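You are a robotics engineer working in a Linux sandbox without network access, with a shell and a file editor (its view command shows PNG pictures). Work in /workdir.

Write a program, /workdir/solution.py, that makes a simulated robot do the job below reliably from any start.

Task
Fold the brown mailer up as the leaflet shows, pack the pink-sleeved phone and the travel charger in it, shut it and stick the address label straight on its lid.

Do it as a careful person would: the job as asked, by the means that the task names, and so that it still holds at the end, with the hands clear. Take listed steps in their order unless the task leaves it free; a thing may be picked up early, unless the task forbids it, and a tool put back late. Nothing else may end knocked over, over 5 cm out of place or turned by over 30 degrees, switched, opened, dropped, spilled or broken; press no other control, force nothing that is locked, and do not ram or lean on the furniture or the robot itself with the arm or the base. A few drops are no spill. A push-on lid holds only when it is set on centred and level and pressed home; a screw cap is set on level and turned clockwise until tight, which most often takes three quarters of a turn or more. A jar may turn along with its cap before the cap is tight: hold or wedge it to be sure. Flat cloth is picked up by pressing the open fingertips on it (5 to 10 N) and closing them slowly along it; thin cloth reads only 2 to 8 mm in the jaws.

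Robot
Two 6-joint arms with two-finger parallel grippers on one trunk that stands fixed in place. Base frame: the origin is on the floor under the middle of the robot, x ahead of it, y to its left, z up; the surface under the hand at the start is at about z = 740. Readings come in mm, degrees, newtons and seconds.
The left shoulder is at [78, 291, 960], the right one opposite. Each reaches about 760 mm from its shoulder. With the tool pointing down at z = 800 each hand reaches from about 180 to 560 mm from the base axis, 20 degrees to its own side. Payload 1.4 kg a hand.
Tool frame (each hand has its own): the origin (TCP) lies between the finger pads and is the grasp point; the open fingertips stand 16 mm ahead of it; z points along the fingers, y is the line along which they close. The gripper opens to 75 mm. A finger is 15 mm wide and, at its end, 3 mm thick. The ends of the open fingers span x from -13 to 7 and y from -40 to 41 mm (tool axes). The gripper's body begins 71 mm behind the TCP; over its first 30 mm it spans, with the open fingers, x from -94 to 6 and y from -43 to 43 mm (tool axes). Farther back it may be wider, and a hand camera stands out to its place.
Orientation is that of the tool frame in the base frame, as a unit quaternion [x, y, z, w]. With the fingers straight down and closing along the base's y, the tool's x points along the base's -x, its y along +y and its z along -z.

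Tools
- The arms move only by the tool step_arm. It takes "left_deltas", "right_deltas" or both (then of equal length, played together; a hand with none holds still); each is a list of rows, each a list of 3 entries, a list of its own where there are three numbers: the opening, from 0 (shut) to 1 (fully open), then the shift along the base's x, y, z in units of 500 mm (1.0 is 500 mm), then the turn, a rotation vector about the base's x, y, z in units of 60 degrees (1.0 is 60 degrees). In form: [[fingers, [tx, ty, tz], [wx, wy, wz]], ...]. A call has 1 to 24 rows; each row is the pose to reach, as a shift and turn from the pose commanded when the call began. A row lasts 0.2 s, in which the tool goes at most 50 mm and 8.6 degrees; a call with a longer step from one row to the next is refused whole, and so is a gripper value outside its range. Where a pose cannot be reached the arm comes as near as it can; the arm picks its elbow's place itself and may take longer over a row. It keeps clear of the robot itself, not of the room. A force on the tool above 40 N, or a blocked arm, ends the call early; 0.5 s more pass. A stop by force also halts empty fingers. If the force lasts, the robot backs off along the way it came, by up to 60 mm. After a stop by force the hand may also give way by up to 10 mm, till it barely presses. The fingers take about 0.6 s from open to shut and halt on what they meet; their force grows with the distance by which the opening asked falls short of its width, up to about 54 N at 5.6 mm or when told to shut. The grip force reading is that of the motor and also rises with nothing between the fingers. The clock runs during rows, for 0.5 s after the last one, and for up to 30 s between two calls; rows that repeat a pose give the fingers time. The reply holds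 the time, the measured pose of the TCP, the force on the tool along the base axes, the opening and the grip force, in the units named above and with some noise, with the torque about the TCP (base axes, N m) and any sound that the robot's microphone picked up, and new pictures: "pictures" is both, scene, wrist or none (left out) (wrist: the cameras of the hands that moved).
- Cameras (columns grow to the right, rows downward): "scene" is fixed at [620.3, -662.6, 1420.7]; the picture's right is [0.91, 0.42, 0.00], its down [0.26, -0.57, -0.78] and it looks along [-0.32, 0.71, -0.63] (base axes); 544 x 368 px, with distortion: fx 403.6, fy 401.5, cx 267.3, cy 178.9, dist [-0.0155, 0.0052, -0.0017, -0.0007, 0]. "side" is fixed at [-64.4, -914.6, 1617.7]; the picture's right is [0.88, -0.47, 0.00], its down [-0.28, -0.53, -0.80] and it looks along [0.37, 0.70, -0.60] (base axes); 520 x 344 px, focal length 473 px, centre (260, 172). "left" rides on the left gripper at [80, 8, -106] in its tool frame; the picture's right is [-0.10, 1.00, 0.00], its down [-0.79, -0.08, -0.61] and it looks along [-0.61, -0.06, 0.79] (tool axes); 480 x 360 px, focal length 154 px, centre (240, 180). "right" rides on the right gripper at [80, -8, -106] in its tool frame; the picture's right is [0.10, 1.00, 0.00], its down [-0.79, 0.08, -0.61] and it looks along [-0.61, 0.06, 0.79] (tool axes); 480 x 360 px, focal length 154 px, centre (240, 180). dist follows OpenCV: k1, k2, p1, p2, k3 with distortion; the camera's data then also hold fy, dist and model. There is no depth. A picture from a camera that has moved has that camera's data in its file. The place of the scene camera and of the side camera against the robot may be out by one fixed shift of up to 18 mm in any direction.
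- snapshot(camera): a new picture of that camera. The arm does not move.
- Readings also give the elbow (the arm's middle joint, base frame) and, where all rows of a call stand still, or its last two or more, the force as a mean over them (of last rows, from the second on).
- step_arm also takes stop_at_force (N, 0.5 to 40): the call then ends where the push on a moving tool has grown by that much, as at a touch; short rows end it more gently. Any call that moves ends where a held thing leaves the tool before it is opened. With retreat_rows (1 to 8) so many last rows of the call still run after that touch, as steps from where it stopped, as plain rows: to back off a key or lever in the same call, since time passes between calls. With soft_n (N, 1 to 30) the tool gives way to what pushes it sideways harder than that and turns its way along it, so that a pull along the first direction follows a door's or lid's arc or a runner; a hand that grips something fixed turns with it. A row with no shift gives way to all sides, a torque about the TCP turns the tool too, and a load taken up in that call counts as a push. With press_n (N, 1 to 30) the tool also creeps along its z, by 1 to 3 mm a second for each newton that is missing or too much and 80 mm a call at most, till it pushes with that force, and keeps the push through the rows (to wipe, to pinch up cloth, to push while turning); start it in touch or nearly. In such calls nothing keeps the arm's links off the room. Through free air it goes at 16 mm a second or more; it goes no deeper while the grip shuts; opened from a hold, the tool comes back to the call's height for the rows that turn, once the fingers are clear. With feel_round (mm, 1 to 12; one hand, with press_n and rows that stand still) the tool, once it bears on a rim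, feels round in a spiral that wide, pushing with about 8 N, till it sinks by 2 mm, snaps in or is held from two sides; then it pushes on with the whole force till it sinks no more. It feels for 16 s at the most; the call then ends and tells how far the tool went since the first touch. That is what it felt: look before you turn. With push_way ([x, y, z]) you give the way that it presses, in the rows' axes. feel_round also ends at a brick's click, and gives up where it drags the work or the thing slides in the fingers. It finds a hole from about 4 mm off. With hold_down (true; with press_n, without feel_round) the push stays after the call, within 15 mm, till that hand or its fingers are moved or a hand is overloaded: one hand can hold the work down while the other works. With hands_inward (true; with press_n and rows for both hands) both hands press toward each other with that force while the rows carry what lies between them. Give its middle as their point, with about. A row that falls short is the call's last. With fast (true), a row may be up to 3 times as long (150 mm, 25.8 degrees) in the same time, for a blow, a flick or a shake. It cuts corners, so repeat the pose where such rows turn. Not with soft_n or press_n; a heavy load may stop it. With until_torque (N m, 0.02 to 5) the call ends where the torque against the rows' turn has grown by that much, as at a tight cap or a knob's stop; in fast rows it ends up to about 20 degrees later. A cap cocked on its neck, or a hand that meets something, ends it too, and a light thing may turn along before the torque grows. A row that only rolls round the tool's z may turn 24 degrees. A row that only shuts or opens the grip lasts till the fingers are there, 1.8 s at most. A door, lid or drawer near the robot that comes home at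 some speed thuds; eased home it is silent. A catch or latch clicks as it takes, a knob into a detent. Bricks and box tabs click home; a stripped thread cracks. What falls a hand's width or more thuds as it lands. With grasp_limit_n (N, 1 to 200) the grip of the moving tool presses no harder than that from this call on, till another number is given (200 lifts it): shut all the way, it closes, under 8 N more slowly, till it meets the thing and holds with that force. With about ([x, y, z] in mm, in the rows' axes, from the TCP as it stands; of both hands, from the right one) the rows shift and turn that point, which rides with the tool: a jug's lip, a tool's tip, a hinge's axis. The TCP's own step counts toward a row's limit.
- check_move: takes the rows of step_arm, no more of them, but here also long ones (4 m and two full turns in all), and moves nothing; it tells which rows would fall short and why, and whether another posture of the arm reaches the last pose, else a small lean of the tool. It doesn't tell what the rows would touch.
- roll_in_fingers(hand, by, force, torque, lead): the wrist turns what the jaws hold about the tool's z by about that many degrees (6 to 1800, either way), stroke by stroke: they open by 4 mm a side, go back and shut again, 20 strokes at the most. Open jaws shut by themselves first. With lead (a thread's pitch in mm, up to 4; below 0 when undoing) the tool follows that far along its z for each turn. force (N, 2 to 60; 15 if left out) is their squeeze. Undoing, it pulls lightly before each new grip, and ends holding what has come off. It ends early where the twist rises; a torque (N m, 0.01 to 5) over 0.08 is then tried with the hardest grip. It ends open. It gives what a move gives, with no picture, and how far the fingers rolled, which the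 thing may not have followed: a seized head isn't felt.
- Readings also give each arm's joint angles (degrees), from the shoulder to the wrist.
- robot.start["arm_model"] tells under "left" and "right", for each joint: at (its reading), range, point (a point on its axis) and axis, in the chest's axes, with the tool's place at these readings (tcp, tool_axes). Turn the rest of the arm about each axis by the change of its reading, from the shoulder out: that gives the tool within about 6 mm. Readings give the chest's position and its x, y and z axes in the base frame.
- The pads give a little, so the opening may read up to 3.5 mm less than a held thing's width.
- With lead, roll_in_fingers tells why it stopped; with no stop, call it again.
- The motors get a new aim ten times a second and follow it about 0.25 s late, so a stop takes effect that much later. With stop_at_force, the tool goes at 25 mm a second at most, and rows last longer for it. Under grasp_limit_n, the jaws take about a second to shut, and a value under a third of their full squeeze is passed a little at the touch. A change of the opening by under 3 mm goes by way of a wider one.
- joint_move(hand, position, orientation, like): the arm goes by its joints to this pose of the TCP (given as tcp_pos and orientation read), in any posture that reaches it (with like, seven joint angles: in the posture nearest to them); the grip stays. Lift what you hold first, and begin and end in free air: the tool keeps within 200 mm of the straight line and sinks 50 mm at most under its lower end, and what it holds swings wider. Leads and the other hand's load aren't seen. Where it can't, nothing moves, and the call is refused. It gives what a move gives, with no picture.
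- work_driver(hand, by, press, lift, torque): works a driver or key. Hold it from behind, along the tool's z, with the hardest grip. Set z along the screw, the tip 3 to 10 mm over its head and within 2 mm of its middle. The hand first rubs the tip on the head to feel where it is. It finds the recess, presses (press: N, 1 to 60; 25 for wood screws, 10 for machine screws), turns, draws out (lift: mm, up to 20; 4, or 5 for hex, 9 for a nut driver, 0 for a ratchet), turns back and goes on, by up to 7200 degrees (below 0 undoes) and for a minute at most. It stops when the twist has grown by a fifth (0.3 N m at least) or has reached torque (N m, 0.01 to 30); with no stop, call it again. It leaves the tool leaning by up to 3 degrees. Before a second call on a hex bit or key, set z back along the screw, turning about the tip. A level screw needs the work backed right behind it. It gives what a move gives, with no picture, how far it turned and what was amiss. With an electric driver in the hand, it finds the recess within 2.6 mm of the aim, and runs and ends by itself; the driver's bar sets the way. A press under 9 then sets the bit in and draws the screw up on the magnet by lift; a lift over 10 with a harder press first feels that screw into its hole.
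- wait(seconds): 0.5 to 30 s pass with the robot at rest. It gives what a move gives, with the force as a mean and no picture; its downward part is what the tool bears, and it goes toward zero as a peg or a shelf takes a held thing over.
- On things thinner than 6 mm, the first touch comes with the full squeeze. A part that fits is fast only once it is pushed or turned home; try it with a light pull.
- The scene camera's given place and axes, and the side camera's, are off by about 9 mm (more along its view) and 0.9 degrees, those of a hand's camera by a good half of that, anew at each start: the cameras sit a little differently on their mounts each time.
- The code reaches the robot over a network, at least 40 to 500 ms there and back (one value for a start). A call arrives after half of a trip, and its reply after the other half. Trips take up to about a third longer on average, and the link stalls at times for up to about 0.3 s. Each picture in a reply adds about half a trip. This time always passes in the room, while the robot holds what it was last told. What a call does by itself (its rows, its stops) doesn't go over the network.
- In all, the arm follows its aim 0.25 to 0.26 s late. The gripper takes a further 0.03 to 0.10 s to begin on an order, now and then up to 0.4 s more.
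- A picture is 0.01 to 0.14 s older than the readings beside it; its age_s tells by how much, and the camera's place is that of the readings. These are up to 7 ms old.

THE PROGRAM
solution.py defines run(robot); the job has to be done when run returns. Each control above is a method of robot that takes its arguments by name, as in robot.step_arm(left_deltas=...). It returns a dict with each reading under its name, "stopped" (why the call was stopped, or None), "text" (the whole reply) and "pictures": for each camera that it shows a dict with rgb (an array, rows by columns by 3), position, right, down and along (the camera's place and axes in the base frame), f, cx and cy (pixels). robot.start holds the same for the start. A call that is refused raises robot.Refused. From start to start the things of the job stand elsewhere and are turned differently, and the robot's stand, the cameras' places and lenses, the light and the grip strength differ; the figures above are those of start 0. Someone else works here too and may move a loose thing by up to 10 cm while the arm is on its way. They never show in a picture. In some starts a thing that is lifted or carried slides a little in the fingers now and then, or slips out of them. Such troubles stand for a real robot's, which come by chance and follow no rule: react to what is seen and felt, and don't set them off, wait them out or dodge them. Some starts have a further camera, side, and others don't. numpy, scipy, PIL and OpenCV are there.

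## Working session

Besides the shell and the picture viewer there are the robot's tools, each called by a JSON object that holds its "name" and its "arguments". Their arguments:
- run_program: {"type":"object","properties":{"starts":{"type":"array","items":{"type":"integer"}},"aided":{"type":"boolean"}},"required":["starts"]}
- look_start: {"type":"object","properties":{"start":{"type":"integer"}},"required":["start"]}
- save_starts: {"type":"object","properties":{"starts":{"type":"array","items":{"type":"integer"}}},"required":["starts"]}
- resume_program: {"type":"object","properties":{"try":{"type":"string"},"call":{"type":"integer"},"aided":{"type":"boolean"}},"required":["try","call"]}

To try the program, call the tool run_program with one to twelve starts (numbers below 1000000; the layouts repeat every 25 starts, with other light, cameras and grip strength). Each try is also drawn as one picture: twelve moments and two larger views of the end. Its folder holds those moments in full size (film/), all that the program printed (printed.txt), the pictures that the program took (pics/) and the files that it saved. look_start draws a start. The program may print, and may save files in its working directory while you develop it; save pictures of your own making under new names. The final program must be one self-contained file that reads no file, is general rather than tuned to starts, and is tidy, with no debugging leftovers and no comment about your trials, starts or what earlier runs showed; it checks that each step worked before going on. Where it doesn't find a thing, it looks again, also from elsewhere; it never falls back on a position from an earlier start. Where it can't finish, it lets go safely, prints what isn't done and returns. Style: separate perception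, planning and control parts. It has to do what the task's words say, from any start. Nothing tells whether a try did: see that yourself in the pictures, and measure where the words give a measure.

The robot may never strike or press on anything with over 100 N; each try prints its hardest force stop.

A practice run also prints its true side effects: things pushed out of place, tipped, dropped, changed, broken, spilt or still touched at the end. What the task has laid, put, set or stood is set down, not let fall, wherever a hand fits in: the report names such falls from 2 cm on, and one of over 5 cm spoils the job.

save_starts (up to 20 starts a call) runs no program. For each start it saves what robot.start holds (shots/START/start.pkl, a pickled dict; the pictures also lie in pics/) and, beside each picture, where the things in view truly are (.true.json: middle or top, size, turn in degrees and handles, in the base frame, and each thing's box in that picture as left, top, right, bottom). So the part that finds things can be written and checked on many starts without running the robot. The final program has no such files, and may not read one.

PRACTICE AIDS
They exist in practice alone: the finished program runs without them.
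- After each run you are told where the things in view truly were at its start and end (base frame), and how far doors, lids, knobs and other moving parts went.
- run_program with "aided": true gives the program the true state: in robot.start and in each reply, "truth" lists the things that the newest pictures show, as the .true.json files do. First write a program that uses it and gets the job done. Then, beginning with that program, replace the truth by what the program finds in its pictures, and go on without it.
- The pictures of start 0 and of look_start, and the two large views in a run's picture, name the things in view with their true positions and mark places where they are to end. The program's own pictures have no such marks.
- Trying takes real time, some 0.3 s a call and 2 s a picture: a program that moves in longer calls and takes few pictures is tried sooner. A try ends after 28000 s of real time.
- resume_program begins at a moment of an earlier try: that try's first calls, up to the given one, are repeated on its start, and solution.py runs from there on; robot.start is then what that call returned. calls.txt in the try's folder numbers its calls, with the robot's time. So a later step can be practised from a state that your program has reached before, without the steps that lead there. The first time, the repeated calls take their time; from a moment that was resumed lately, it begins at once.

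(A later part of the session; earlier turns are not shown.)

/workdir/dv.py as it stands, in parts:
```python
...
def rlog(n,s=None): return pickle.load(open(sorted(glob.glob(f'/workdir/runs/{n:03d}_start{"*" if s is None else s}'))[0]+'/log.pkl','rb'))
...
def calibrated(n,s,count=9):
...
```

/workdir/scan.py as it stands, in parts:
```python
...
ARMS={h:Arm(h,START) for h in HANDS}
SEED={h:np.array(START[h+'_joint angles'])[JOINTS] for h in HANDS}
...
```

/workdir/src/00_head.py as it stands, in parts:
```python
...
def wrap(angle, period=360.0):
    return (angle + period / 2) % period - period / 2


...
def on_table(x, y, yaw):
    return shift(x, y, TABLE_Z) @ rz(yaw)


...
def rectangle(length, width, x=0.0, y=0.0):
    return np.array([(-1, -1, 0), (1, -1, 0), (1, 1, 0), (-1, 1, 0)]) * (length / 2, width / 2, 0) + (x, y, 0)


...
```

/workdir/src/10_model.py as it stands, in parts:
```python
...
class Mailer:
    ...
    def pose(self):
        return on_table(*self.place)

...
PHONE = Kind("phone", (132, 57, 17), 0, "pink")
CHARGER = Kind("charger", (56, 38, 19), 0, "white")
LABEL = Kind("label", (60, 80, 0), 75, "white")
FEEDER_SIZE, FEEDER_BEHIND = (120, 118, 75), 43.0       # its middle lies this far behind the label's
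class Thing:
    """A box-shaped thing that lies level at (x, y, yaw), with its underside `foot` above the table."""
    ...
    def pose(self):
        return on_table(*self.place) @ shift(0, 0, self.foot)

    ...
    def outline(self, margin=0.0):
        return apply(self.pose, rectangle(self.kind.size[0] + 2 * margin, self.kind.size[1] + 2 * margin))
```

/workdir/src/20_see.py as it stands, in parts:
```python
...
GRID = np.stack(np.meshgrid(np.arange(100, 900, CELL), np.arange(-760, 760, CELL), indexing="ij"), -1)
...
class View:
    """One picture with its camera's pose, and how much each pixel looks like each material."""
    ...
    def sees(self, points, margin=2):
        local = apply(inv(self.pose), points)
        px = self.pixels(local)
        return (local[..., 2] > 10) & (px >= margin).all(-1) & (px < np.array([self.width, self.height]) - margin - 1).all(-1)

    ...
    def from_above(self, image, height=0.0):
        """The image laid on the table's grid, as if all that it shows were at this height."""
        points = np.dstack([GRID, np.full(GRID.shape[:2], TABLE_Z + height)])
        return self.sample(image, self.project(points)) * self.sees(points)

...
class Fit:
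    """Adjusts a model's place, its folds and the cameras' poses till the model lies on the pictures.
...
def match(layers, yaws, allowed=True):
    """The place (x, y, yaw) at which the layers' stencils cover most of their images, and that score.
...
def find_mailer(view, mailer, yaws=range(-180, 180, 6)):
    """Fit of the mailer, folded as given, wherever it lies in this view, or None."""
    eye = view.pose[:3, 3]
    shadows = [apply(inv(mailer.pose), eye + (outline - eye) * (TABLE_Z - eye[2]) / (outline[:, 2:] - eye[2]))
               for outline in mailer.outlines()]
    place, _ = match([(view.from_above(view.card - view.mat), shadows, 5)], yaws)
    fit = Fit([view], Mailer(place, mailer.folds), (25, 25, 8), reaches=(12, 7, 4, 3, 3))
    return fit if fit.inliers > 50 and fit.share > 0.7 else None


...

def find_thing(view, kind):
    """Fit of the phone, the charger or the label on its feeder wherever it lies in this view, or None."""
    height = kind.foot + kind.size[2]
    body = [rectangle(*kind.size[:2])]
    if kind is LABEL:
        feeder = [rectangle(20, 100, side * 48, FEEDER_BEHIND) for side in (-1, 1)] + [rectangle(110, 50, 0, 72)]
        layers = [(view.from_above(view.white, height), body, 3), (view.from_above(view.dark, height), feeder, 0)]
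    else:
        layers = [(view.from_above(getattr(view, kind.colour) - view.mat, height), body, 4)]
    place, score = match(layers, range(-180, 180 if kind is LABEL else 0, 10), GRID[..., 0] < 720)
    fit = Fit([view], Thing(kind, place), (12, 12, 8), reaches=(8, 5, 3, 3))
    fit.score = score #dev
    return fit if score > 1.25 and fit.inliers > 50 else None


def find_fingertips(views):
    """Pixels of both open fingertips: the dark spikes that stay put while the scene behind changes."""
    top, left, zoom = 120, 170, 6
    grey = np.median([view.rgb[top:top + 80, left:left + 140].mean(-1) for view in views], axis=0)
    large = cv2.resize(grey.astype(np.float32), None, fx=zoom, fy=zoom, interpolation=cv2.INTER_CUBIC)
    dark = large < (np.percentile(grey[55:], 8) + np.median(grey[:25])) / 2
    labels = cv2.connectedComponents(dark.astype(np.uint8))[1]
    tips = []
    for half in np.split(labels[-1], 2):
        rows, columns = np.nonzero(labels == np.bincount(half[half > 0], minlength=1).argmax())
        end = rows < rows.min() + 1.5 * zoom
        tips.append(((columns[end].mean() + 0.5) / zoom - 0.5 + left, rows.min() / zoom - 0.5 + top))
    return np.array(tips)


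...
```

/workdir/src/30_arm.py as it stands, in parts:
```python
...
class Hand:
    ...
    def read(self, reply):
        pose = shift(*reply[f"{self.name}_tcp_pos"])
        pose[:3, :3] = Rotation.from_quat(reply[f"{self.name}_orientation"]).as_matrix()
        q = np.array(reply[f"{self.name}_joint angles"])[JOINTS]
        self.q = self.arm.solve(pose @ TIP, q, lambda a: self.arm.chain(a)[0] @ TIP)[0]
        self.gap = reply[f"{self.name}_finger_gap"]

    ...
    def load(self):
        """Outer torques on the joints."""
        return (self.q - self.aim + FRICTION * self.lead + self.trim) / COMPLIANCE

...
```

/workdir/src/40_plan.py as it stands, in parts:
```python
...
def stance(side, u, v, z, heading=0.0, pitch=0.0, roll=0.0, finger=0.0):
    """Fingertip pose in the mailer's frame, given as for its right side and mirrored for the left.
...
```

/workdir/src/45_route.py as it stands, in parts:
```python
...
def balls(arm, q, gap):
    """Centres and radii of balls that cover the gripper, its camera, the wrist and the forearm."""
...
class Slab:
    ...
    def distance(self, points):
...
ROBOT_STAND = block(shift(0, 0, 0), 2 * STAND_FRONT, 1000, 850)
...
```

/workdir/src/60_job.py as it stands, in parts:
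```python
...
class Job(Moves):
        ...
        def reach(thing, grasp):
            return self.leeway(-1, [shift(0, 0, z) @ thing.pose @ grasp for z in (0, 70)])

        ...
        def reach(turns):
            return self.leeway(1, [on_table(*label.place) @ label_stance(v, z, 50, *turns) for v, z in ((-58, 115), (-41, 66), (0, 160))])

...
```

{"name": "run_program", "arguments": {"starts": [7,4], "aided": true}}

```text
start 7: the program ran to its end; ended at 320 s after 150 calls; force stops 0; side effects: none; picture: runs/071_start7/film.png
truly, at the start (base frame, mm): brown mailer middle [478.0, 49.0, 741.0], turned 179.0 degrees; pink-sleeved phone middle [341.0, 196.0, 748.0], turned 43.0 degrees; brown mailer inside top [478.0, 45.0, 743.0], turned 179.0 degrees; travel charger middle [361.0, 309.0, 749.0], turned -6.0 degrees; address label middle [248.0, -292.0, 815.0], turned -61.0 degrees; brown mailer right lid wing middle [367.0, -120.0, 741.0], turned to 0.0 degrees (shut 90.0, open 0.0); brown mailer right back ear middle [357.0, -34.0, 741.0], turned to 0.0 degrees (shut 90.0, open 0.0); label feeder middle [286.0, -271.0, 777.0], turned -61.0 degrees; brown mailer right front ear middle [359.0, 135.0, 741.0], turned to -0.0 degrees (shut 90.0, open 0.0); brown mailer right wall top middle [318.0, 51.0, 741.0], turned to 0.0 degrees (shut 90.0, open 0.0); brown mailer lid middle [475.0, -121.0, 741.0], turned to -0.0 degrees (shut 90.0, open 0.0); brown mailer right inner wall middle [286.0, 51.0, 741.0], turned to 0.0 degrees (shut 90.0, open 0.0); brown mailer right outer wall middle [350.0, 51.0, 741.0], turned to -0.0 degrees (shut 90.0, open 0.0); brown mailer back wall middle [477.0, -37.0, 741.0], turned to -0.0 degrees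 (shut 90.0, open 0.0); brown mailer tuck flap middle [474.0, -201.0, 741.0], turned to -0.0 degrees (shut 90.0, open 0.0); brown mailer front wall middle [479.0, 134.0, 741.0], turned to 0.0 degrees (shut 90.0, open 0.0)
truly, at the end (base frame, mm): brown mailer middle [478.0, 49.0, 741.0], turned 179.0 degrees; pink-sleeved phone middle [257.0, 208.0, 748.0], turned 43.0 degrees; brown mailer inside top [478.0, 45.0, 743.0], turned 179.0 degrees; travel charger middle [361.0, 309.0, 749.0], turned -6.0 degrees; address label middle [248.0, -292.0, 815.0], turned -61.0 degrees; brown mailer tuck flap middle [474.0, -201.0, 741.0], turned to -0.0 degrees (shut 90.0, open 0.0); brown mailer front wall middle [479.0, 134.0, 741.0], turned to 0.0 degrees (shut 90.0, open 0.0); brown mailer lid middle [475.0, -121.0, 741.0], turned to -0.0 degrees (shut 90.0, open 0.0); brown mailer right lid wing middle [367.0, -120.0, 741.0], turned to 0.0 degrees (shut 90.0, open 0.0); brown mailer left lid wing middle [584.0, -123.0, 741.0], turned to 0.0 degrees (shut 90.0, open 0.0); brown mailer right front ear middle [359.0, 135.0, 741.0], turned to -0.0 degrees (shut 90.0, open 0.0); brown mailer left front ear middle [599.0, 132.0, 741.0], turned to -0.0 degrees (shut 90.0, open 0.0); brown mailer back wall middle [477.0, -37.0, 741.0], turned to -0.0 degrees (shut 90.0, open 0.0); label feeder middle [286.0, -271.0, 777.0], turned -61.0 degrees; brown mailer right outer wall middle [350.0, 51.0, 741.0], turned to -0.0 degrees (shut 90.0, open 0.0); brown mailer left outer wall middle [605.0, 47.0, 741.0], turned to -0.0 degrees (shut 90.0, open 0.0)
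truly, parts that move: brown mailer right lid wing turns from 90 (shut) to 0 (open) degrees: 0 at the start, 0 to 0 on the way, 0 at the end; brown mailer right back ear turns from 90 (shut) to 0 (open) degrees: 0 at the start, 0 to 0 on the way, 0 at the end; brown mailer right front ear turns from 90 (shut) to 0 (open) degrees: -0 at the start, -0 to -0 on the way, -0 at the end; brown mailer right wall top turns from 90 (shut) to 0 (open) degrees: 0 at the start, 0 to 0 on the way, 0 at the end; brown mailer lid turns from 90 (shut) to 0 (open) degrees: -0 at the start, -0 to -0 on the way, -0 at the end; brown mailer right inner wall turns from 90 (shut) to 0 (open) degrees: 0 at the start, 0 to 0 on the way, 0 at the end; brown mailer right outer wall turns from 90 (shut) to 0 (open) degrees: -0 at the start, -0 to -0 on the way, -0 at the end; brown mailer back wall turns from 90 (shut) to 0 (open) degrees: -0 at the start, -0 to -0 on the way, -0 at the end
   60.7 -180.2] 224
   found label [ 245.9 -285.9  -60. ] 78 1.76
   misses [0.8 3.2 2.4 1.  1.1 0.8 0.7 0.8 0.4] [  0.8   0.6  -0.4  -1.9   0.8  -0.9 -10.8   5.7   2.7  -0.   -0.8   0.2   4.7   1.6   4.9   0.7   0.3   0.2]
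   misses [0.4 0.8 0.3 0.4 0.5 0.3 0.5] [-0.4  0.1  0.7  2.2  1.2 -1.4  2.7  5.4  0.6 -0.2 -0.6  0.1  4.2 -0.1 -7.6  0.5  0.1  0.2]
   check [(array([1.9, 1.4, 0.3]), 248), (array([ 0.3, -0.1,  0. ]), 238)]
   found label [ 250.8 -290.7  -60.3] 78 1.79
   found phone [ 336.   202.1 -136.6] 80 1.48
   found charger [ 354.5  313.8 -183.9] 78 1.81
CP 0 51
   again phone [-2.6 -0.5 -0.4] 65 1.0 0.81
grip l[140.8 -145.7 3.9] e[0.2 0.2 -2.1] F[0.5 -0.1 2.1] g56 | 478,49,741 179 t0 
trying again: the left hand cannot reach [384. 460. 790.]
set l[147.3 -146.9 4.3] e[6.8 -1. -1.7] F[-0.4 -0.2 -2.3] g56 | 
   found phone [ 330.6  204.3 -136.2] 80 1.48
   again phone [-2.5 -0.9 -0.4] 67 1.0 0.84
grip l[147.1 -147.5 4.4] e[1.2 0.1 -1.6] F[0.1 -0.1 1.3] g56 | 
trying again: the left hand cannot reach [384. 460. 790.]
set l[153. -149.1 4.3] e[7.1 -1.4 -1.7] F[-0.2 -0.3 -1.5] g56 | 
   found phone [ 324.7  206.2 -136.2] 80 1.53
   again phone [-3.3 -1.4 -0.4] 67 1.0 0.84
grip l[154.7 -148.8 4.3] e[2.2 0.3 -1.7] F[0.2 -0.1 0.6] g56 | 
trying again: the left hand cannot reach [384. 460. 790.]
set l[159.5 -150.7 5.2] e[6.9 -1.6 -0.8] F[-0.2 -0.2 -2.8] g56 | 
   found phone [ 318.9  209.1 -135.3] 80 1.51
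   again phone [-3.4 -1.1 -0.6] 64 1.0 0.8
grip l[160.5 -155. 7.1] e[2. -2.7 1.1] F[-0.4 0.3 -0.9] g0 | 
trying again: the phone is not in the fingers
b,'slid')
                   ~~~~~~~~~^^^^^^^^^
  File "solution.py", line 1951, in bring
    self.make_room(slide)
    ~~~~~~~~~~~~~~^^^^^^^
  File "solution.py", line 1972, in make_room
    self.put_aside(kind, needed(24))
    ~~~~~~~~~~~~~~^^^^^^^^^^^^^^^^^^
  File "solution.py", line 1977, in put_aside
    self.transfer(kind, [Thing(kind, np.add(place, (0, 0, end))) for place in places[:4] for end in (0, 180)], LEANS, 50)
    ~~~~~~~~~~~~~^^^^^^^^^^^^^^^^^^^^^^^^^^^^^^^^^^^^^^^^^^^^^^^^^^^^^^^^^^^^^^^^^^^^^^^^^^^^^^^^^^^^^^^^^^^^^^^^^^^^^^^^
  File "solution.py", line 2000, in transfer
    self.recover(kind, grasp)
    ~~~~~~~~~~~~^^^^^^^^^^^^^
  File "solution.py", line 2020, in recover
    self.search(kind)
    ~~~~~~~~~~~^^^^^^
  File "solution.py", line 1303, in search
    raise Trouble(f"the {kind.name} is nowhere to be seen")
<run_path>.Trouble: the phone is nowhere to be seen

calls 150 real 409

start 4: the program ran to its end; ended at 270 s after 131 calls; force stops 0; side effects: none; picture: runs/071_start4/film.png
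truly, at the start (base frame, mm): brown mailer middle [514.0, 86.0, 741.0], turned 160.0 degrees; pink-sleeved phone middle [442.0, 330.0, 748.0], turned -39.0 degrees; brown mailer inside top [513.0, 82.0, 743.0], turned 160.0 degrees; travel charger middle [559.0, 335.0, 749.0], turned -98.0 degrees; address label middle [412.0, -398.0, 815.0], turned -125.0 degrees; brown mailer right inner wall middle [334.0, 151.0, 741.0], turned to -0.0 degrees (shut 90.0, open 0.0); brown mailer right wall top middle [364.0, 140.0, 741.0], turned to -0.0 degrees (shut 90.0, open 0.0); brown mailer right front ear middle [430.0, 206.0, 741.0], turned to -0.0 degrees (shut 90.0, open 0.0); brown mailer right outer wall middle [394.0, 129.0, 741.0], turned to -0.0 degrees (shut 90.0, open 0.0); brown mailer right lid wing middle [354.0, -37.0, 741.0], turned to 0.0 degrees (shut 90.0, open 0.0); brown mailer right back ear middle [373.0, 48.0, 741.0], turned to 0.0 degrees (shut 90.0, open 0.0); brown mailer tuck flap middle [429.0, -149.0, 741.0], turned to -0.0 degrees (shut 90.0, open 0.0); brown mailer front wall middle [543.0, 166.0, 741.0], turned to 0.0 degrees (shut 90.0, open 0.0); brown mailer lid middle [456.0, -74.0, 741.0], turned to -0.0 degrees (shut 90.0, open 0.0); brown mailer back wall middle [485.0, 5.0, 741.0], turned to -0.0 degrees (shut 90.0, open 0.0); brown mailer left lid wing middle [558.0, -111.0, 741.0], turned to 0.0 degrees (shut 90.0, open 0.0)
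truly, at the end (base frame, mm): brown mailer middle [410.0, -13.0, 742.0], turned -82.0 degrees; pink-sleeved phone middle [442.0, 330.0, 748.0], turned -39.0 degrees; brown mailer inside top [414.0, -12.0, 743.0], turned -82.0 degrees; travel charger middle [559.0, 335.0, 749.0], turned -98.0 degrees; address label middle [412.0, -398.0, 815.0], turned -125.0 degrees; brown mailer left inner wall middle [382.0, 177.0, 742.0], turned to 0.0 degrees (shut 90.0, open 0.0); brown mailer left wall top middle [387.0, 145.0, 742.0], turned to 0.2 degrees (shut 90.0, open 0.0); brown mailer right front ear middle [345.0, -144.0, 742.0], turned to 0.2 degrees (shut 90.0, open 0.0); brown mailer right inner wall middle [439.0, -202.0, 742.0], turned to 0.0 degrees (shut 90.0, open 0.0); brown mailer left outer wall middle [392.0, 113.0, 741.0], turned to -0.0 degrees (shut 90.0, open 0.0); brown mailer right wall top middle [434.0, -171.0, 742.0], turned to 0.0 degrees (shut 90.0, open 0.0); brown mailer right outer wall middle [429.0, -139.0, 742.0], turned to -0.0 degrees (shut 90.0, open 0.0); brown mailer left front ear middle [310.0, 93.0, 742.0], turned to 0.0 degrees (shut 90.0, open 0.0); brown mailer left back ear middle [476.0, 118.0, 742.0], turned to 0.1 degrees (shut 90.0, open 0.0); brown mailer right back ear middle [511.0, -119.0, 742.0], turned to 0.0 degrees (shut 90.0, open 0.0); brown mailer front wall middle [326.0, -25.0, 742.0], turned to 0.1 degrees (shut 90.0, open 0.0)
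truly, parts that move: brown mailer right inner wall turns from 90 (shut) to 0 (open) degrees: -0 at the start, -0 to -0 on the way, 0 at the end; brown mailer right wall top turns from 90 (shut) to 0 (open) degrees: -0 at the start, -0 to -0 on the way, 0 at the end; brown mailer right front ear turns from 90 (shut) to 0 (open) degrees: -0 at the start, -0 to 0.2 on the way, 0.2 at the end; brown mailer right outer wall turns from 90 (shut) to 0 (open) degrees: -0 at the start, -0 to -0 on the way, -0 at the end; brown mailer right lid wing turns from 90 (shut) to 0 (open) degrees: 0 at the start, 0 to 0.2 on the way, 0.2 at the end; brown mailer right back ear turns from 90 (shut) to 0 (open) degrees: 0 at the start, 0 to 0.1 on the way, 0 at the end; brown mailer tuck flap turns from 90 (shut) to 0 (open) degrees: -0 at the start, -0 to 0.1 on the way, 0.1 at the end; brown mailer front wall turns from 90 (shut) to 0 (open) degrees: 0 at the start, 0 to 0.1 on the way, 0.1 at the end
.3 -2. ] g0 | 
slid l[-160.1 -58.5 0.6] e[-8.1 4.5 0.6] F[4.1 -0.5 -2.4] g0 r[147.6 43.6 2.6] e[-4.4 -19.4 2.6] F[-0.8 3. -4.4] g0 | 399,-4,742 -101 t0 
FIT#79 [ 406.2 -5.8 -100.8] in379 sh0.98 fo0.58 d[ 8.2 -0.8 0.2]
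   slide (array([-152.,  -63.,   -1.,   -1.]), array([152.,  63.,   1.,   1.])) 3 4 [[435.1  -2.8 -86.9]]
down l[-161.6 -75.7 0.2] e[-1.1 -4.2 0.2] F[-0.1 0.2 -2.5] g0 r[161.8 68.1 -0.4] e[1.3 -3.4 -0.4] F[-0. 0. -1.7] g0 | 398,-5,742 -101 t0 
caged l[-157.3 -75.3 -0. ] e[-5.3 -12.3 -0. ] F[2.1 2.1 -4.5] g0 r[153.9 63.8 0.4] e[1.9 0.8 0.4] F[-1.7 -0.8 -2. ] g0 | 398,-4,742 -101 t0 
slid l[-156. -61.5 1.1] e[-4. 1.5 1.1] F[3.2 0. -2.7] g0 r[147.2 50.2 2.4] e[-4.8 -12.8 2.4] F[-0.7 2.1 -3.6] g0 | 405,-6,742 -97 t0 
FIT#92 [413.4 -6.2 -96.6] in358 sh0.98 fo0.55 d[ 8.4 -0.2 0.4]
   slide (array([-152.,  -63.,   -1.,   -1.]), array([152.,  63.,   1.,   1.])) 2 3 [[431.   -1.6 -88.3]]
down l[-161.6 -74.8 0.4] e[-1.1 -3.3 0.4] F[0.1 0.5 -3. ] g0 r[163. 68. -0.4] e[2.5 -3.4 -0.4] F[-0.2 0.1 -1.9] g0 | 
caged l[-154. -69.9 0.3] e[-2. -6.9 0.3] F[1.8 1.6 -3.8] g0 r[156. 64.9 -0.1] e[4. 1.9 -0.1] F[-2. -0.9 -1.9] g0 | 406,-6,742 -97 t0 
slid l[-152.7 -66.5 0.4] e[-0.7 -3.5 0.4] F[2.2 0.1 -2.7] g0 r[159.3 40.8 1.7] e[ 7.3 -22.2 1.7] F[-2.8 3. -4.7] g0 | 411,-5,742 -94 t0 
FIT#105 [420.1 -5.7 -93.4] in363 sh0.98 fo0.56 d[ 8.1 -0.7 -0.4]
   slide (array([-152.,  -63.,   -1.,   -1.]), array([152.,  63.,   1.,   1.])) 2 3 [[435.1  -3.1 -86.7]]
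down l[-163.2 -74.3 0.2] e[-2.7 -2.8 0.2] F[0.2 0.4 -3. ] g0 r[163.2 68.6 -0.5] e[2.7 -2.9 -0.5] F[-0.2 0. -1.9] g0 | 412,-5,742 -93 t0 
caged l[-154.7 -69.4 0.4] e[-2.7 -6.4 0.4] F[1.8 1.8 -4.3] g0 r[154.4 64.7 0.3] e[2.4 1.7 0.3] F[-1.9 -1. -1.7] g0 | 
slid l[-156.4 -66.4 0.4] e[-4.4 -3.4 0.4] F[3.3 0.6 -3.5] g0 r[155.9 44.5 1.7] e[ 3.9 -18.5 1.7] F[-2.4 2.7 -4.1] g0 | 417,-4,742 -92 t0 
FIT#118 [424.6 -4.6 -91.7] in366 sh0.99 fo0.56 d[ 7.6 -0.6 0.3]
   slide (array([-152.,   63.,   -1.,    1.]), array([152., -63.,   1.,  -1.])) 3 3 [[414. -10. -80.]]
down l[-159.4 68.2 -0.5] e[1.1 -3.3 -0.5] F[-0.2 0.3 -2.1] g0 r[163.2 -76.6 -0.2] e[2.7 -5.1 -0.2] F[-0.3 0.4 -2.4] g0 | 
caged l[-155.2 66.7 0.3] e[-3.2 3.7 0.3] F[1.9 -1. -1.9] g0 r[162.6 -78.8 -0.4] e[10.6 -15.8 -0.4] F[-3. 2.4 -5.2] g0 | 
slid l[-150.3 68.1 0.7] e[1.7 5.1 0.7] F[1. -2.5 -1.5] g0 r[154.2 -71.5 0. ] e[2.2 -8.5 0. ] F[-0.5 1.2 -3.5] g0 | 411,-13,742 -82 t0 
FIT#131 [417.9 -13.4 -81.5] in365 sh0.97 fo0.56 d[ 7.9 -0.4 0.5]
CP slid 131
calls 131 real 378
```

```bash
cd /workdir && head -22 runs/071_start4/printed.txt; ls runs/071_start7/pics | tail -12; python3 mont.py 71 3 1 '*14[0-9]*left*' 2>&1 | tail -1; cat mont.py
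```

```text
== find the things t=1
   found mailer scene [526.6  87.7 160.1] 202
   found label [ 421.3 -391.7 -125.5] 80 1.58
   misses [1.2 0.5 0.6 0.9 0.4 0.7 0.3 0.3] [ 0.2  1.   0.3 -2.6  1.3 -4.7  5.4  4.8  2.5  0.2 -1.5  0.1 -1.4 -1.7 -0.6  0.7  0.  -0.2]
   misses [0.3 0.3 0.4 0.4 0.5 1.  0.2 0.4] [ 0.4  0.2 -0.4 -0.9  2.1 -0.3  7.9 -0.2  1.  -0.2 -0.4 -0.1 -2.4 -1.3  7.5 -0.   0.1  0. ]
   check [(array([0. , 0.6, 0.2]), 235), (array([ 0.7, -0.3, -0.2]), 201)]
   found label [ 415.9 -396.6 -125.4] 80 1.55
   found phone [445.9 329.9 -39. ] 80 1.43
   found charger [561.8 334.1 -96.4] 71 1.43
CP 0 41
   slide (array([  -0., -109.,   -0.,   -1.]), array([105. , 119. ,   1. ,   0.3])) 7 13 [[425.9  40.6 220. ]]
down l[ 3.4 -119.5 -1. ] e[3.4 1.5 -1. ] F[-0.4 -0.2 -2.1] g0 r[117.5 126. -0.4] e[1.2 3.1 -0.4] F[-0.1 -0.2 -2.2] g0 | 514,86,741 160 t0 
caged l[ 1.9 -110.4 -0.1] e[1.9 -1.4 -0.1] F[0.6 1.7 -1.9] g0 r[110.7 120. 0.3] e[5.7 1. 0.3] F[-1.5 -1.8 -2.7] g0 | 516,86,742 160 t0 
slid l[ -7.7 -106.1 2.1] e[-7.7 2.9 2.1] F[3.1 1.5 -2.7] g0 r[102.4 107. 2.7] e[-2.6 -12. 2.7] F[-1.4 1.7 -3.8] g0 | 419,37,742 -150 t0 
FIT#55 [ 424.7 35. -149. ] in439 sh0.99 fo0.67 d[ 6.7 -1. 0. ]
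   slide (array([-152.,  -63.,   -1.,   -1.]), array([105. , 119. ,   1. ,   0.3])) 6 8 [[415.8   8.9 -99.7]]
down l[-160.3 -74.6 -0.5] e[0.2 -3.1 -0.5] F[0.3 0.2 -1.7] g0 r[119.6 123.6 -0.3] e[3.3 0.7 -0.3] F[-0.4 -0. -2.5] g0 | 418,36,742 -149 t0 
caged l[-156.3 -71. -0.3] e[-4.3 -8. -0.3] F[2. 1.8 -1.9] g0 r[118.4 120.7 -0. ] e[13.4 1.7 -0. ] F[-3.1 -1.4 -4.3] g0 | 
slid l[-149.9 -58.9 0.7] e[2.1 4.1 0.7] F[1.6 -0.8 -1.2] g0 r[100.1 105.5 2.5] e[-4.9 -13.5 2.5] F[-1. 1.9 -3.5] g0 | 388,4,742 -110 t0 
FIT#68 [ 394.9 3.2 -110.1] in418 sh0.97 fo0.64 d[ 7.9 -0.8 -0.1]
   slide (array([-152.,  -63.,   -1.,   -1.]), array([152.,  63.,   1.,   1.])) 4 5 [[435.   -2.3 -87.5]]
down l[-160. -74.5 -0.1] e[0.4 -3. -0.1] F[0. 0.5 -2.5] g0 r[163.1 70.2 -0.3] e[2.6 -1.3 -0.3] F[-0.4 0.1 -2.2] g0 | 387,4,742 -110 t0 
169_left.json
169_left.png
171_left.json
171_left.png
173_right.json
173_right.png
176_right.json
176_right.png
178_right.json
178_right.png
180_right.json
180_right.png
1
import cv2,numpy as np,glob,sys
# usage: mont.py run cols scale [crop x0,y0,x1,y1] pattern...
run=sorted(glob.glob(f'runs/{int(sys.argv[1]):03d}_*'))[0];cols=int(sys.argv[2]);sc=float(sys.argv[3]);a=sys.argv[4:];crop=None
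if a[0].count(',')==3: crop=list(map(int,a[0].split(',')));a=a[1:]
fs=[]
for p in a: fs+=sorted(glob.glob(f'{run}/{p}.png' if '/' in p else f'{run}/pics/{p}.png'))
ims=[]
for f in fs:
    i=cv2.imread(f)
    if 'left' in f or 'right' in f: i=i[::-1,::-1]
    if crop: i=i[crop[1]:crop[3],crop[0]:crop[2]]
    i=(255*(i/255.)**0.75).astype(np.uint8)
    i=cv2.resize(i,None,fx=sc,fy=sc,interpolation=cv2.INTER_CUBIC if sc>1 else cv2.INTER_AREA)
    cv2.putText(i,f.split('/')[-1][:-4],(3,14),0,0.5,(0,255,255),1);ims.append(i)
h=max(i.shape[0] for i in ims);w=max(i.shape[1] for i in ims)
ims=[np.pad(i,((0,h-i.shape[0]),(0,w-i.shape[1]),(0,0))) for i in ims]
while len(ims)%cols: ims.append(ims[0]*0)
cv2.imwrite('v/a.png',np.vstack([np.hstack(ims[k:k+cols]) for k in range(0,len(ims),cols)]));print(len(fs))
```

```bash
cd /workdir && python3 - <<'E'
s=open('mont.py').read()
s=s.replace("run=sorted(glob.glob(f'runs/{int(sys.argv[1]):03d}_*'))[0]","r=sys.argv[1].split('_');run=sorted(glob.glob(f'runs/{int(r[0]):03d}_start{r[1] if r[1:] else \"*\"}'))[0]")
open('mont.py','w').write(s)
E
ls runs/071_start7/pics/*.png | tail -14 | xargs -n1 basename | tr '\n' ' '; python3 mont.py 71_7 3 1 '1[56]?_left' '17?_left'
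```

```text
092_left.png 096_left.png 117_left.png 120_left.png 144_left.png 148_left.png 165_left.png 167_left.png 169_left.png 171_left.png 173_right.png 176_right.png 178_right.png 180_right.png 4
```

View /workdir/v/a.png

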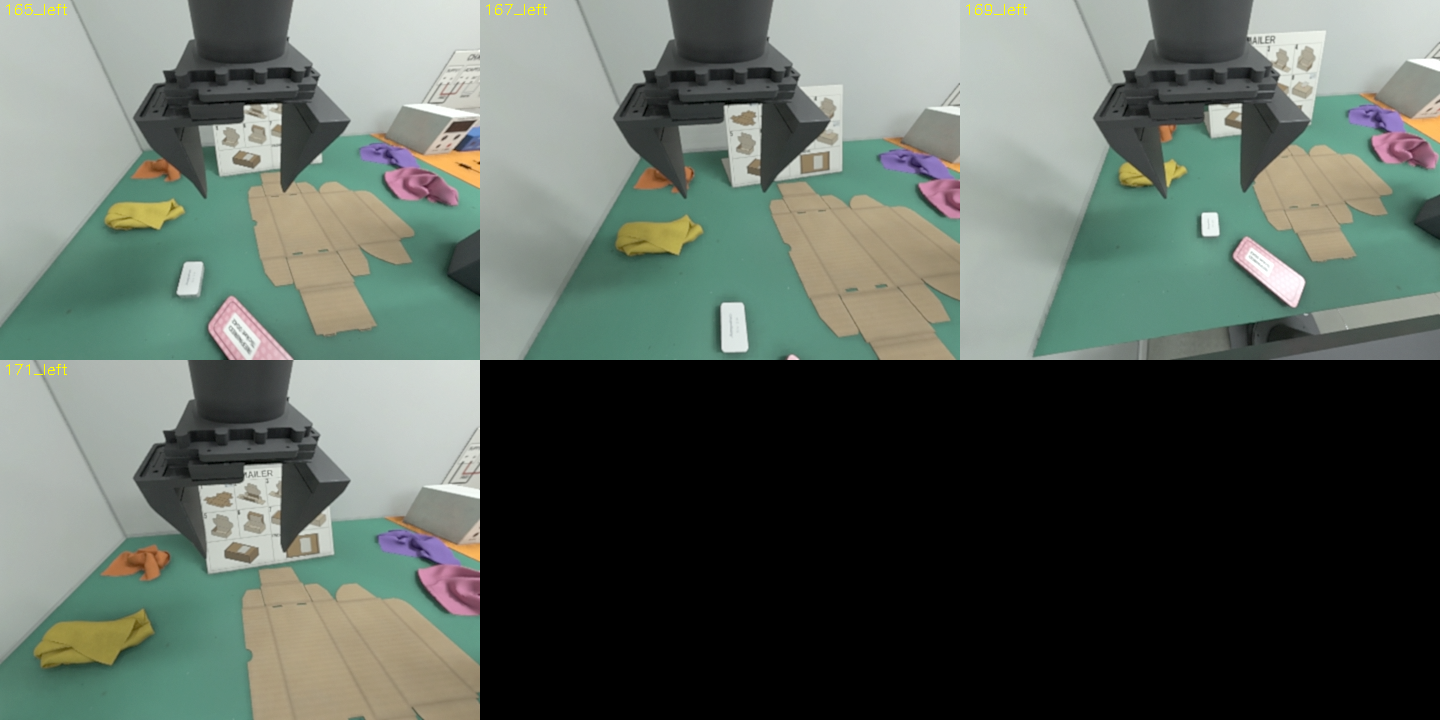

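```bash
cd /workdir && cat > t35.py <<'E'
exec(open('dv.py').read())
import sys
R={}
for run,s in((71,7),(71,4),(70,0),(70,11),(70,12)):
    M,V=calibrated(run,s,8);T={}
    L=rlog(run,s)
    for k,v,o in V:
        if v.pose[2,3]<1020 and not (run==71 and s==7 and k>51): continue
        for e in L:
            if e['n']<=k:
                for t in e['o'].get('truth') or []: T[t['name']]=t
        R[run,s,k]=(v,{K.name:(*T[n]['centre'][:2],T[n]['yaw']) for K,n in((PHONE,'pink-sleeved phone'),(CHARGER,'travel charger'),(LABEL,'address label'))})
pickle.dump({k:(dict(name=v.name,rgb=v.rgb,pose=v.pose,pivot=v.pivot,f=v.focal[0],c=v.centre),t) for k,(v,t) in R.items()},open('things.pkl','wb'));print(len(R))
E
python3 t35.py; cat > t36.py <<'E'
exec(open('dv.py').read())
import sys
D=pickle.load(open('things.pkl','rb'))
def mk(d):
    v=View(d['name'],dict(rgb=d['rgb'],f=d['f'],cx=d['c'][0]+.5,cy=d['c'][1]+.5,position=d['pose'][:3,3],right=d['pose'][:3,0],down=d['pose'][:3,1],along=d['pose'][:3,2]));v.pivot=d['pivot'];v.slack=np.array([1.2]*3+[.3]*3);return v
src=open('src/20_see.py').read();exec(src[src.index('def find_thing'):src.index('def find_fingertips')].replace('return fit if','return fit, '). replace(' else None',''))
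for K in (PHONE,CHARGER):
  good=[];bad=[]
  for k,(d,t) in D.items():
    v=mk(d);f,ok=find_thing(v,K);e=f.model.place-t[K.name];e[2]=wrap(e[2],180);vis=v.sees(Thing(K,t[K.name]).outline()).all()
    (good if np.abs(e).max()<10 else bad).append(f"{'' if ok else '~'}{f.score:.2f}/{f.inliers}"+('V' if vis and np.abs(e).max()>=10 else ''))
  print(K.name,'good',*sorted(good));print('  bad',*sorted(bad))
E
python3 t36.py
```

```text
65
phone good 1.41/80 1.42/80 1.47/80 1.47/80 1.48/80 1.48/80 1.50/80 1.52/65 1.52/80 1.54/80 1.54/80 1.55/80 1.55/80 1.55/80 1.56/67 1.56/80 1.57/80 1.58/80 1.59/64 1.60/67 1.60/80 1.61/80 1.61/80 1.61/80 1.62/80 1.63/80 ~0.51/0 ~0.91/79 ~0.92/45 ~0.95/78 ~0.96/57 ~0.97/53 ~0.97/63 ~1.00/75 ~1.00/76 ~1.04/78 ~1.12/49 ~1.15/50
  bad ~0.48/0 ~0.48/0 ~0.49/0 ~0.51/0 ~0.51/0 ~0.52/0 ~0.53/0 ~0.53/1 ~0.54/0 ~0.54/0 ~0.54/2 ~0.55/4 ~0.56/3 ~0.57/4 ~0.57/6 ~0.57/8 ~0.57/9 ~0.57/9 ~0.60/25 ~0.60/32 ~0.61/35 ~0.62/0 ~0.63/3 ~0.96/16 ~0.96/17 ~0.96/18 ~0.97/19
charger good 1.31/80 1.32/80 1.34/80 1.37/78 1.37/80 1.40/75 1.41/71 1.42/61 1.45/80 1.46/80 1.46/80 1.48/80 1.49/67 1.49/80 1.51/71 1.54/80 1.59/80 1.61/80 1.70/80 1.71/80 1.71/80 1.72/80 1.72/80 1.78/80 1.78/80 1.79/74 1.79/80 1.80/77 1.80/80 1.82/80 ~1.07/50
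  bad ~0.68/20 ~0.76/0 ~0.76/40 ~0.76/41 ~0.76/41 ~0.77/23 ~0.79/2 ~0.79/50 ~0.79/50 ~0.80/2 ~0.80/2 ~0.80/31 ~0.80/4 ~0.80/50 ~0.81/1 ~0.83/58 ~0.84/20 ~0.84/20 ~0.85/50 ~0.85/50 ~0.86/39 ~0.87/39 ~0.87/39 ~0.87/40 ~0.93/40 ~0.96/37 ~0.98/37 ~1.21/23V ~1.22/43V ~1.23/36 ~1.31/36V ~1.32/36V ~1.32/37V ~1.33/37V
```

```bash
cd /workdir && python3 - <<'E'
s=open('src/20_see.py').read()
a=s.index('def find_thing(');b=s.index('def find_fingertips(')
s=s[:a]+'''def find_thing(view, kind):
    """Fit of the phone, the charger or the label on its feeder wherever it lies in this view, or None."""
    height = kind.foot + kind.size[2]
    body = [rectangle(*kind.size[:2])]
    if kind is LABEL:
        feeder = [rectangle(20, 100, side * 48, FEEDER_BEHIND) for side in (-1, 1)] + [rectangle(110, 50, 0, 72)]
        layers = [(view.from_above(view.white, height), body, 3), (view.from_above(view.dark, height), feeder, 0)]
    else:
        layers = [(view.from_above(getattr(view, kind.colour) - view.mat, height), body, 4)]
    if kind is CHARGER:
        layers.append((view.from_above(-2 * view.pink, height), [rectangle(70, 56)], 0))
    place, score = match(layers, range(-180, 180 if kind is LABEL else 0, 10), GRID[..., 0] < 720)
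    fit = Fit([view], Thing(kind, place), (12, 12, 8), reaches=(8, 5, 3, 3))
    fit.score = score #dev
    return fit if score > (0.8 if kind is PHONE else 1.2) and fit.inliers > 50 else None


'''+s[b:]
open('src/20_see.py','w').write(s)
E
python3 t36.py | tail -2 & cd /workdir; cat > t37.py <<'E'
exec(open('scan.py').read())
A=ARMS['right']
for hd,p in ((35,14),(-45,14),(-60,14),(-75,14),(-90,14),(-45,5)):
    print(hd,p,'y=',*range(-400,101,50))
    for x in range(260,621,45):
        s=''
        for y in range(-400,101,50):
            q,miss=A.reach(on_table(x,y,-90)@stance(1,0,0,0,hd,p),SEED['right']);m=np.minimum(q-A.limits[0],A.limits[1]-q);c,r=balls(A,q,0)
            s+='   .  ' if miss>1 else '%3.0f/%d%s'%(m.min(),m.argmin(),'s' if (ROBOT_STAND.distance(c)-r).min()<8 else ' ')
        print('  ',x,s)
E
python3 t37.py; wait
```

```text
35 14 y= -400 -350 -300 -250 -200 -150 -100 -50 0 50 100
   260  27/2s 22/2s 20/2s 21/2s 25/2s 31/2s 39/2s 49/2s 60/2s 63/3s 56/3s
   305  37/2  32/2  31/2  32/2  35/2  41/2  48/2  57/2  66/3  60/3  52/3 
   350  47/2  43/2  42/2  43/2  46/2  51/2  58/2  67/2  62/3  56/3  47/3 
   395  59/2  55/2  54/2  54/2  57/2  62/2  67/3  62/3  57/3  50/3  40/3 
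   440  60/3  63/3  65/3  66/3  65/3  63/3  60/3  56/3  50/3  42/3  12/2 
   485  54/3  57/3  58/3  59/3  58/3  56/3  53/3  48/3  41/3  12/2    .  
   530  46/3  49/3  50/3  51/3  50/3  47/3  43/3  36/3    .     .     .  
   575  33/3  37/3  39/3  39/3  38/3  33/3  12/2    .     .     .     .  
   620    .     .     .     .     .     .     .     .     .     .     .  
-45 14 y= -400 -350 -300 -250 -200 -150 -100 -50 0 50 100
   260  25/2s 22/2s 21/2s 23/2s 28/2s 35/2s 29/5s 22/5s 17/5s 13/5s  9/5s
   305  35/2  32/2  31/2  33/2  37/2  42/5  34/5  28/5  22/5  18/5  14/5 
   350  46/2  43/2  42/2  44/2  48/2  47/5  39/5  33/5  27/5  23/5  19/5 
   395  58/2  55/2  54/2  56/2  57/5  50/5  43/5  37/5  32/5  27/5  18/3 
   440  64/3  64/3  63/3  61/3  58/3  52/5  46/5  40/5  35/3  23/3    .  
   485  57/3  57/3  57/3  55/3  52/3  47/3  42/3  35/3  24/3    .     .  
   530  48/3  49/3  48/3  46/3  43/3  39/3  32/3  21/3    .     .     .  
   575  36/3  37/3  37/3  35/3  31/3  23/3    .     .     .     .     .  
   620    .     .     .     .     .     .     .     .     .     .     .  
-60 14 y= -400 -350 -300 -250 -200 -150 -100 -50 0 50 100
   260  26/2  22/2  21/2  24/2  29/2  22/5  13/5   6/5   1/5    .     .  
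   305  36/2  33/2  32/2  34/2  37/5  27/5  19/5  12/5   7/5   3/5   0/5 
   350  46/2  44/2  43/2  45/2  40/5  31/5  24/5  17/5  12/5   7/5   4/5 
   395  58/2  56/2  55/2  51/5  42/5  34/5  28/5  21/5  16/5  12/5   8/5 
   440  61/3  61/3  59/5  51/5  44/5  37/5  31/5  25/5  20/5  15/5    .  
   485  54/3  54/3  53/3  51/3  46/5  39/5  33/5  28/5  19/3    .     .  
   530  45/3  46/3  45/3  43/3  39/3  34/3  27/3  13/3    .     .     .  
   575  33/3  34/3  33/3  30/3  26/3  15/3    .     .     .     .     .  
   620    .     .     .     .     .     .     .     .     .     .     .  
-75 14 y= -400 -350 -300 -250 -200 -150 -100 -50 0 50 100
   260  26/2  23/2  22/2  25/2  17/5   6/5    .     .     .     .     .  
   305  36/2  33/2  33/2  32/5  21/5  12/5   4/5    .     .     .     .  
   350  47/2  45/2  44/5  34/5  24/5  16/5   8/5   2/5    .     .     .  
   395  59/2  53/5  44/5  35/5  27/5  19/5  12/5   6/5   1/5    .     .  
   440  58/3  51/5  44/5  36/5  29/5  22/5  15/5   9/5   4/5   0/5    .  
   485  51/3  50/3  44/5  37/5  30/5  24/5  18/5  12/5   7/5    .     .  
   530  42/3  42/3  40/3  38/5  31/5  26/5  20/5   4/3    .     .     .  
   575  28/3  29/3  28/3  25/3  20/3   7/3    .     .     .     .     .  
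   620    .     .     .     .     .     .     .     .     .     .     .  
-90 14 y= -400 -350 -300 -250 -200 -150 -100 -50 0 50 100
   260  27/2  24/2  23/2  14/5   1/5    .     .     .     .     .     .  
   305  37/2  34/2  29/5  17/5   6/5    .     .     .     .     .     .  
   350  48/5  39/5  29/5  18/5   9/5   0/5    .     .     .     .     .  
   395  45/5  37/5  28/5  20/5  11/5   4/5    .     .     .     .     .  
   440  44/5  36/5  28/5  21/5  13/5   6/5   0/5    .     .     .     .  
   485  42/5  35/5  28/5  21/5  15/5   8/5   2/5    .     .     .     .  
   530  37/3  35/5  28/5  22/5  16/5  10/5   5/5    .     .     .     .  
   575  23/3  24/3  23/3  20/3  14/3    .     .     .     .     .     .  
   620    .     .     .     .     .     .     .     .     .     .     .  
-45 5 y= -400 -350 -300 -250 -200 -150 -100 -50 0 50 100
   260  35/2s 30/2s 28/2s 28/2s 31/2s 36/2s 35/5s 27/5s 22/5s 17/5s 14/5s
   305  45/2  40/2  38/2  39/2  41/2  46/2  40/5  33/5  27/5  22/5  18/5 
   350  56/2  52/2  50/2  50/2  53/2  51/5  44/5  37/5  31/5  27/5  23/5 
   395  57/3  59/3  59/3  59/3  57/3  54/5  47/5  41/5  35/5  31/5  21/3 
   440  51/3  52/3  53/3  52/3  51/3  48/3  44/3  39/3  33/3  22/3    .  
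   485  43/3  45/3  45/3  45/3  43/3  40/3  36/3  30/3  19/3    .     .  
   530  32/3  34/3  35/3  35/3  33/3  29/3  23/3    .     .     .     .  
   575    .   12/3  15/3  13/3    .     .     .     .     .     .     .  
   620    .     .     .     .     .     .     .     .     .     .     .  
charger good 1.31/80 1.32/80 1.34/80 1.37/78 1.37/80 1.40/75 1.41/71 1.42/61 1.45/80 1.46/80 1.46/80 1.48/80 1.49/67 1.49/80 1.51/71 1.54/80 1.59/80 1.61/80 1.70/80 1.71/80 1.71/80 1.72/80 1.72/80 1.78/80 1.78/80 1.79/74 1.79/80 1.80/77 1.80/80 1.82/80 ~1.07/50
  bad ~0.68/20 ~0.76/0 ~0.76/40 ~0.76/41 ~0.76/41 ~0.77/23 ~0.78/20 ~0.78/21 ~0.78/23 ~0.78/25 ~0.79/50 ~0.79/50 ~0.80/24 ~0.80/31 ~0.80/50 ~0.83/58 ~0.84/20 ~0.84/20 ~0.85/50 ~0.85/50 ~0.86/39 ~0.87/39 ~0.87/39 ~0.87/40 ~0.93/40 ~0.96/37 ~0.97/37 ~1.21/23V ~1.22/43V ~1.23/36 ~1.31/36V ~1.32/36V ~1.32/37V ~1.33/37V
```

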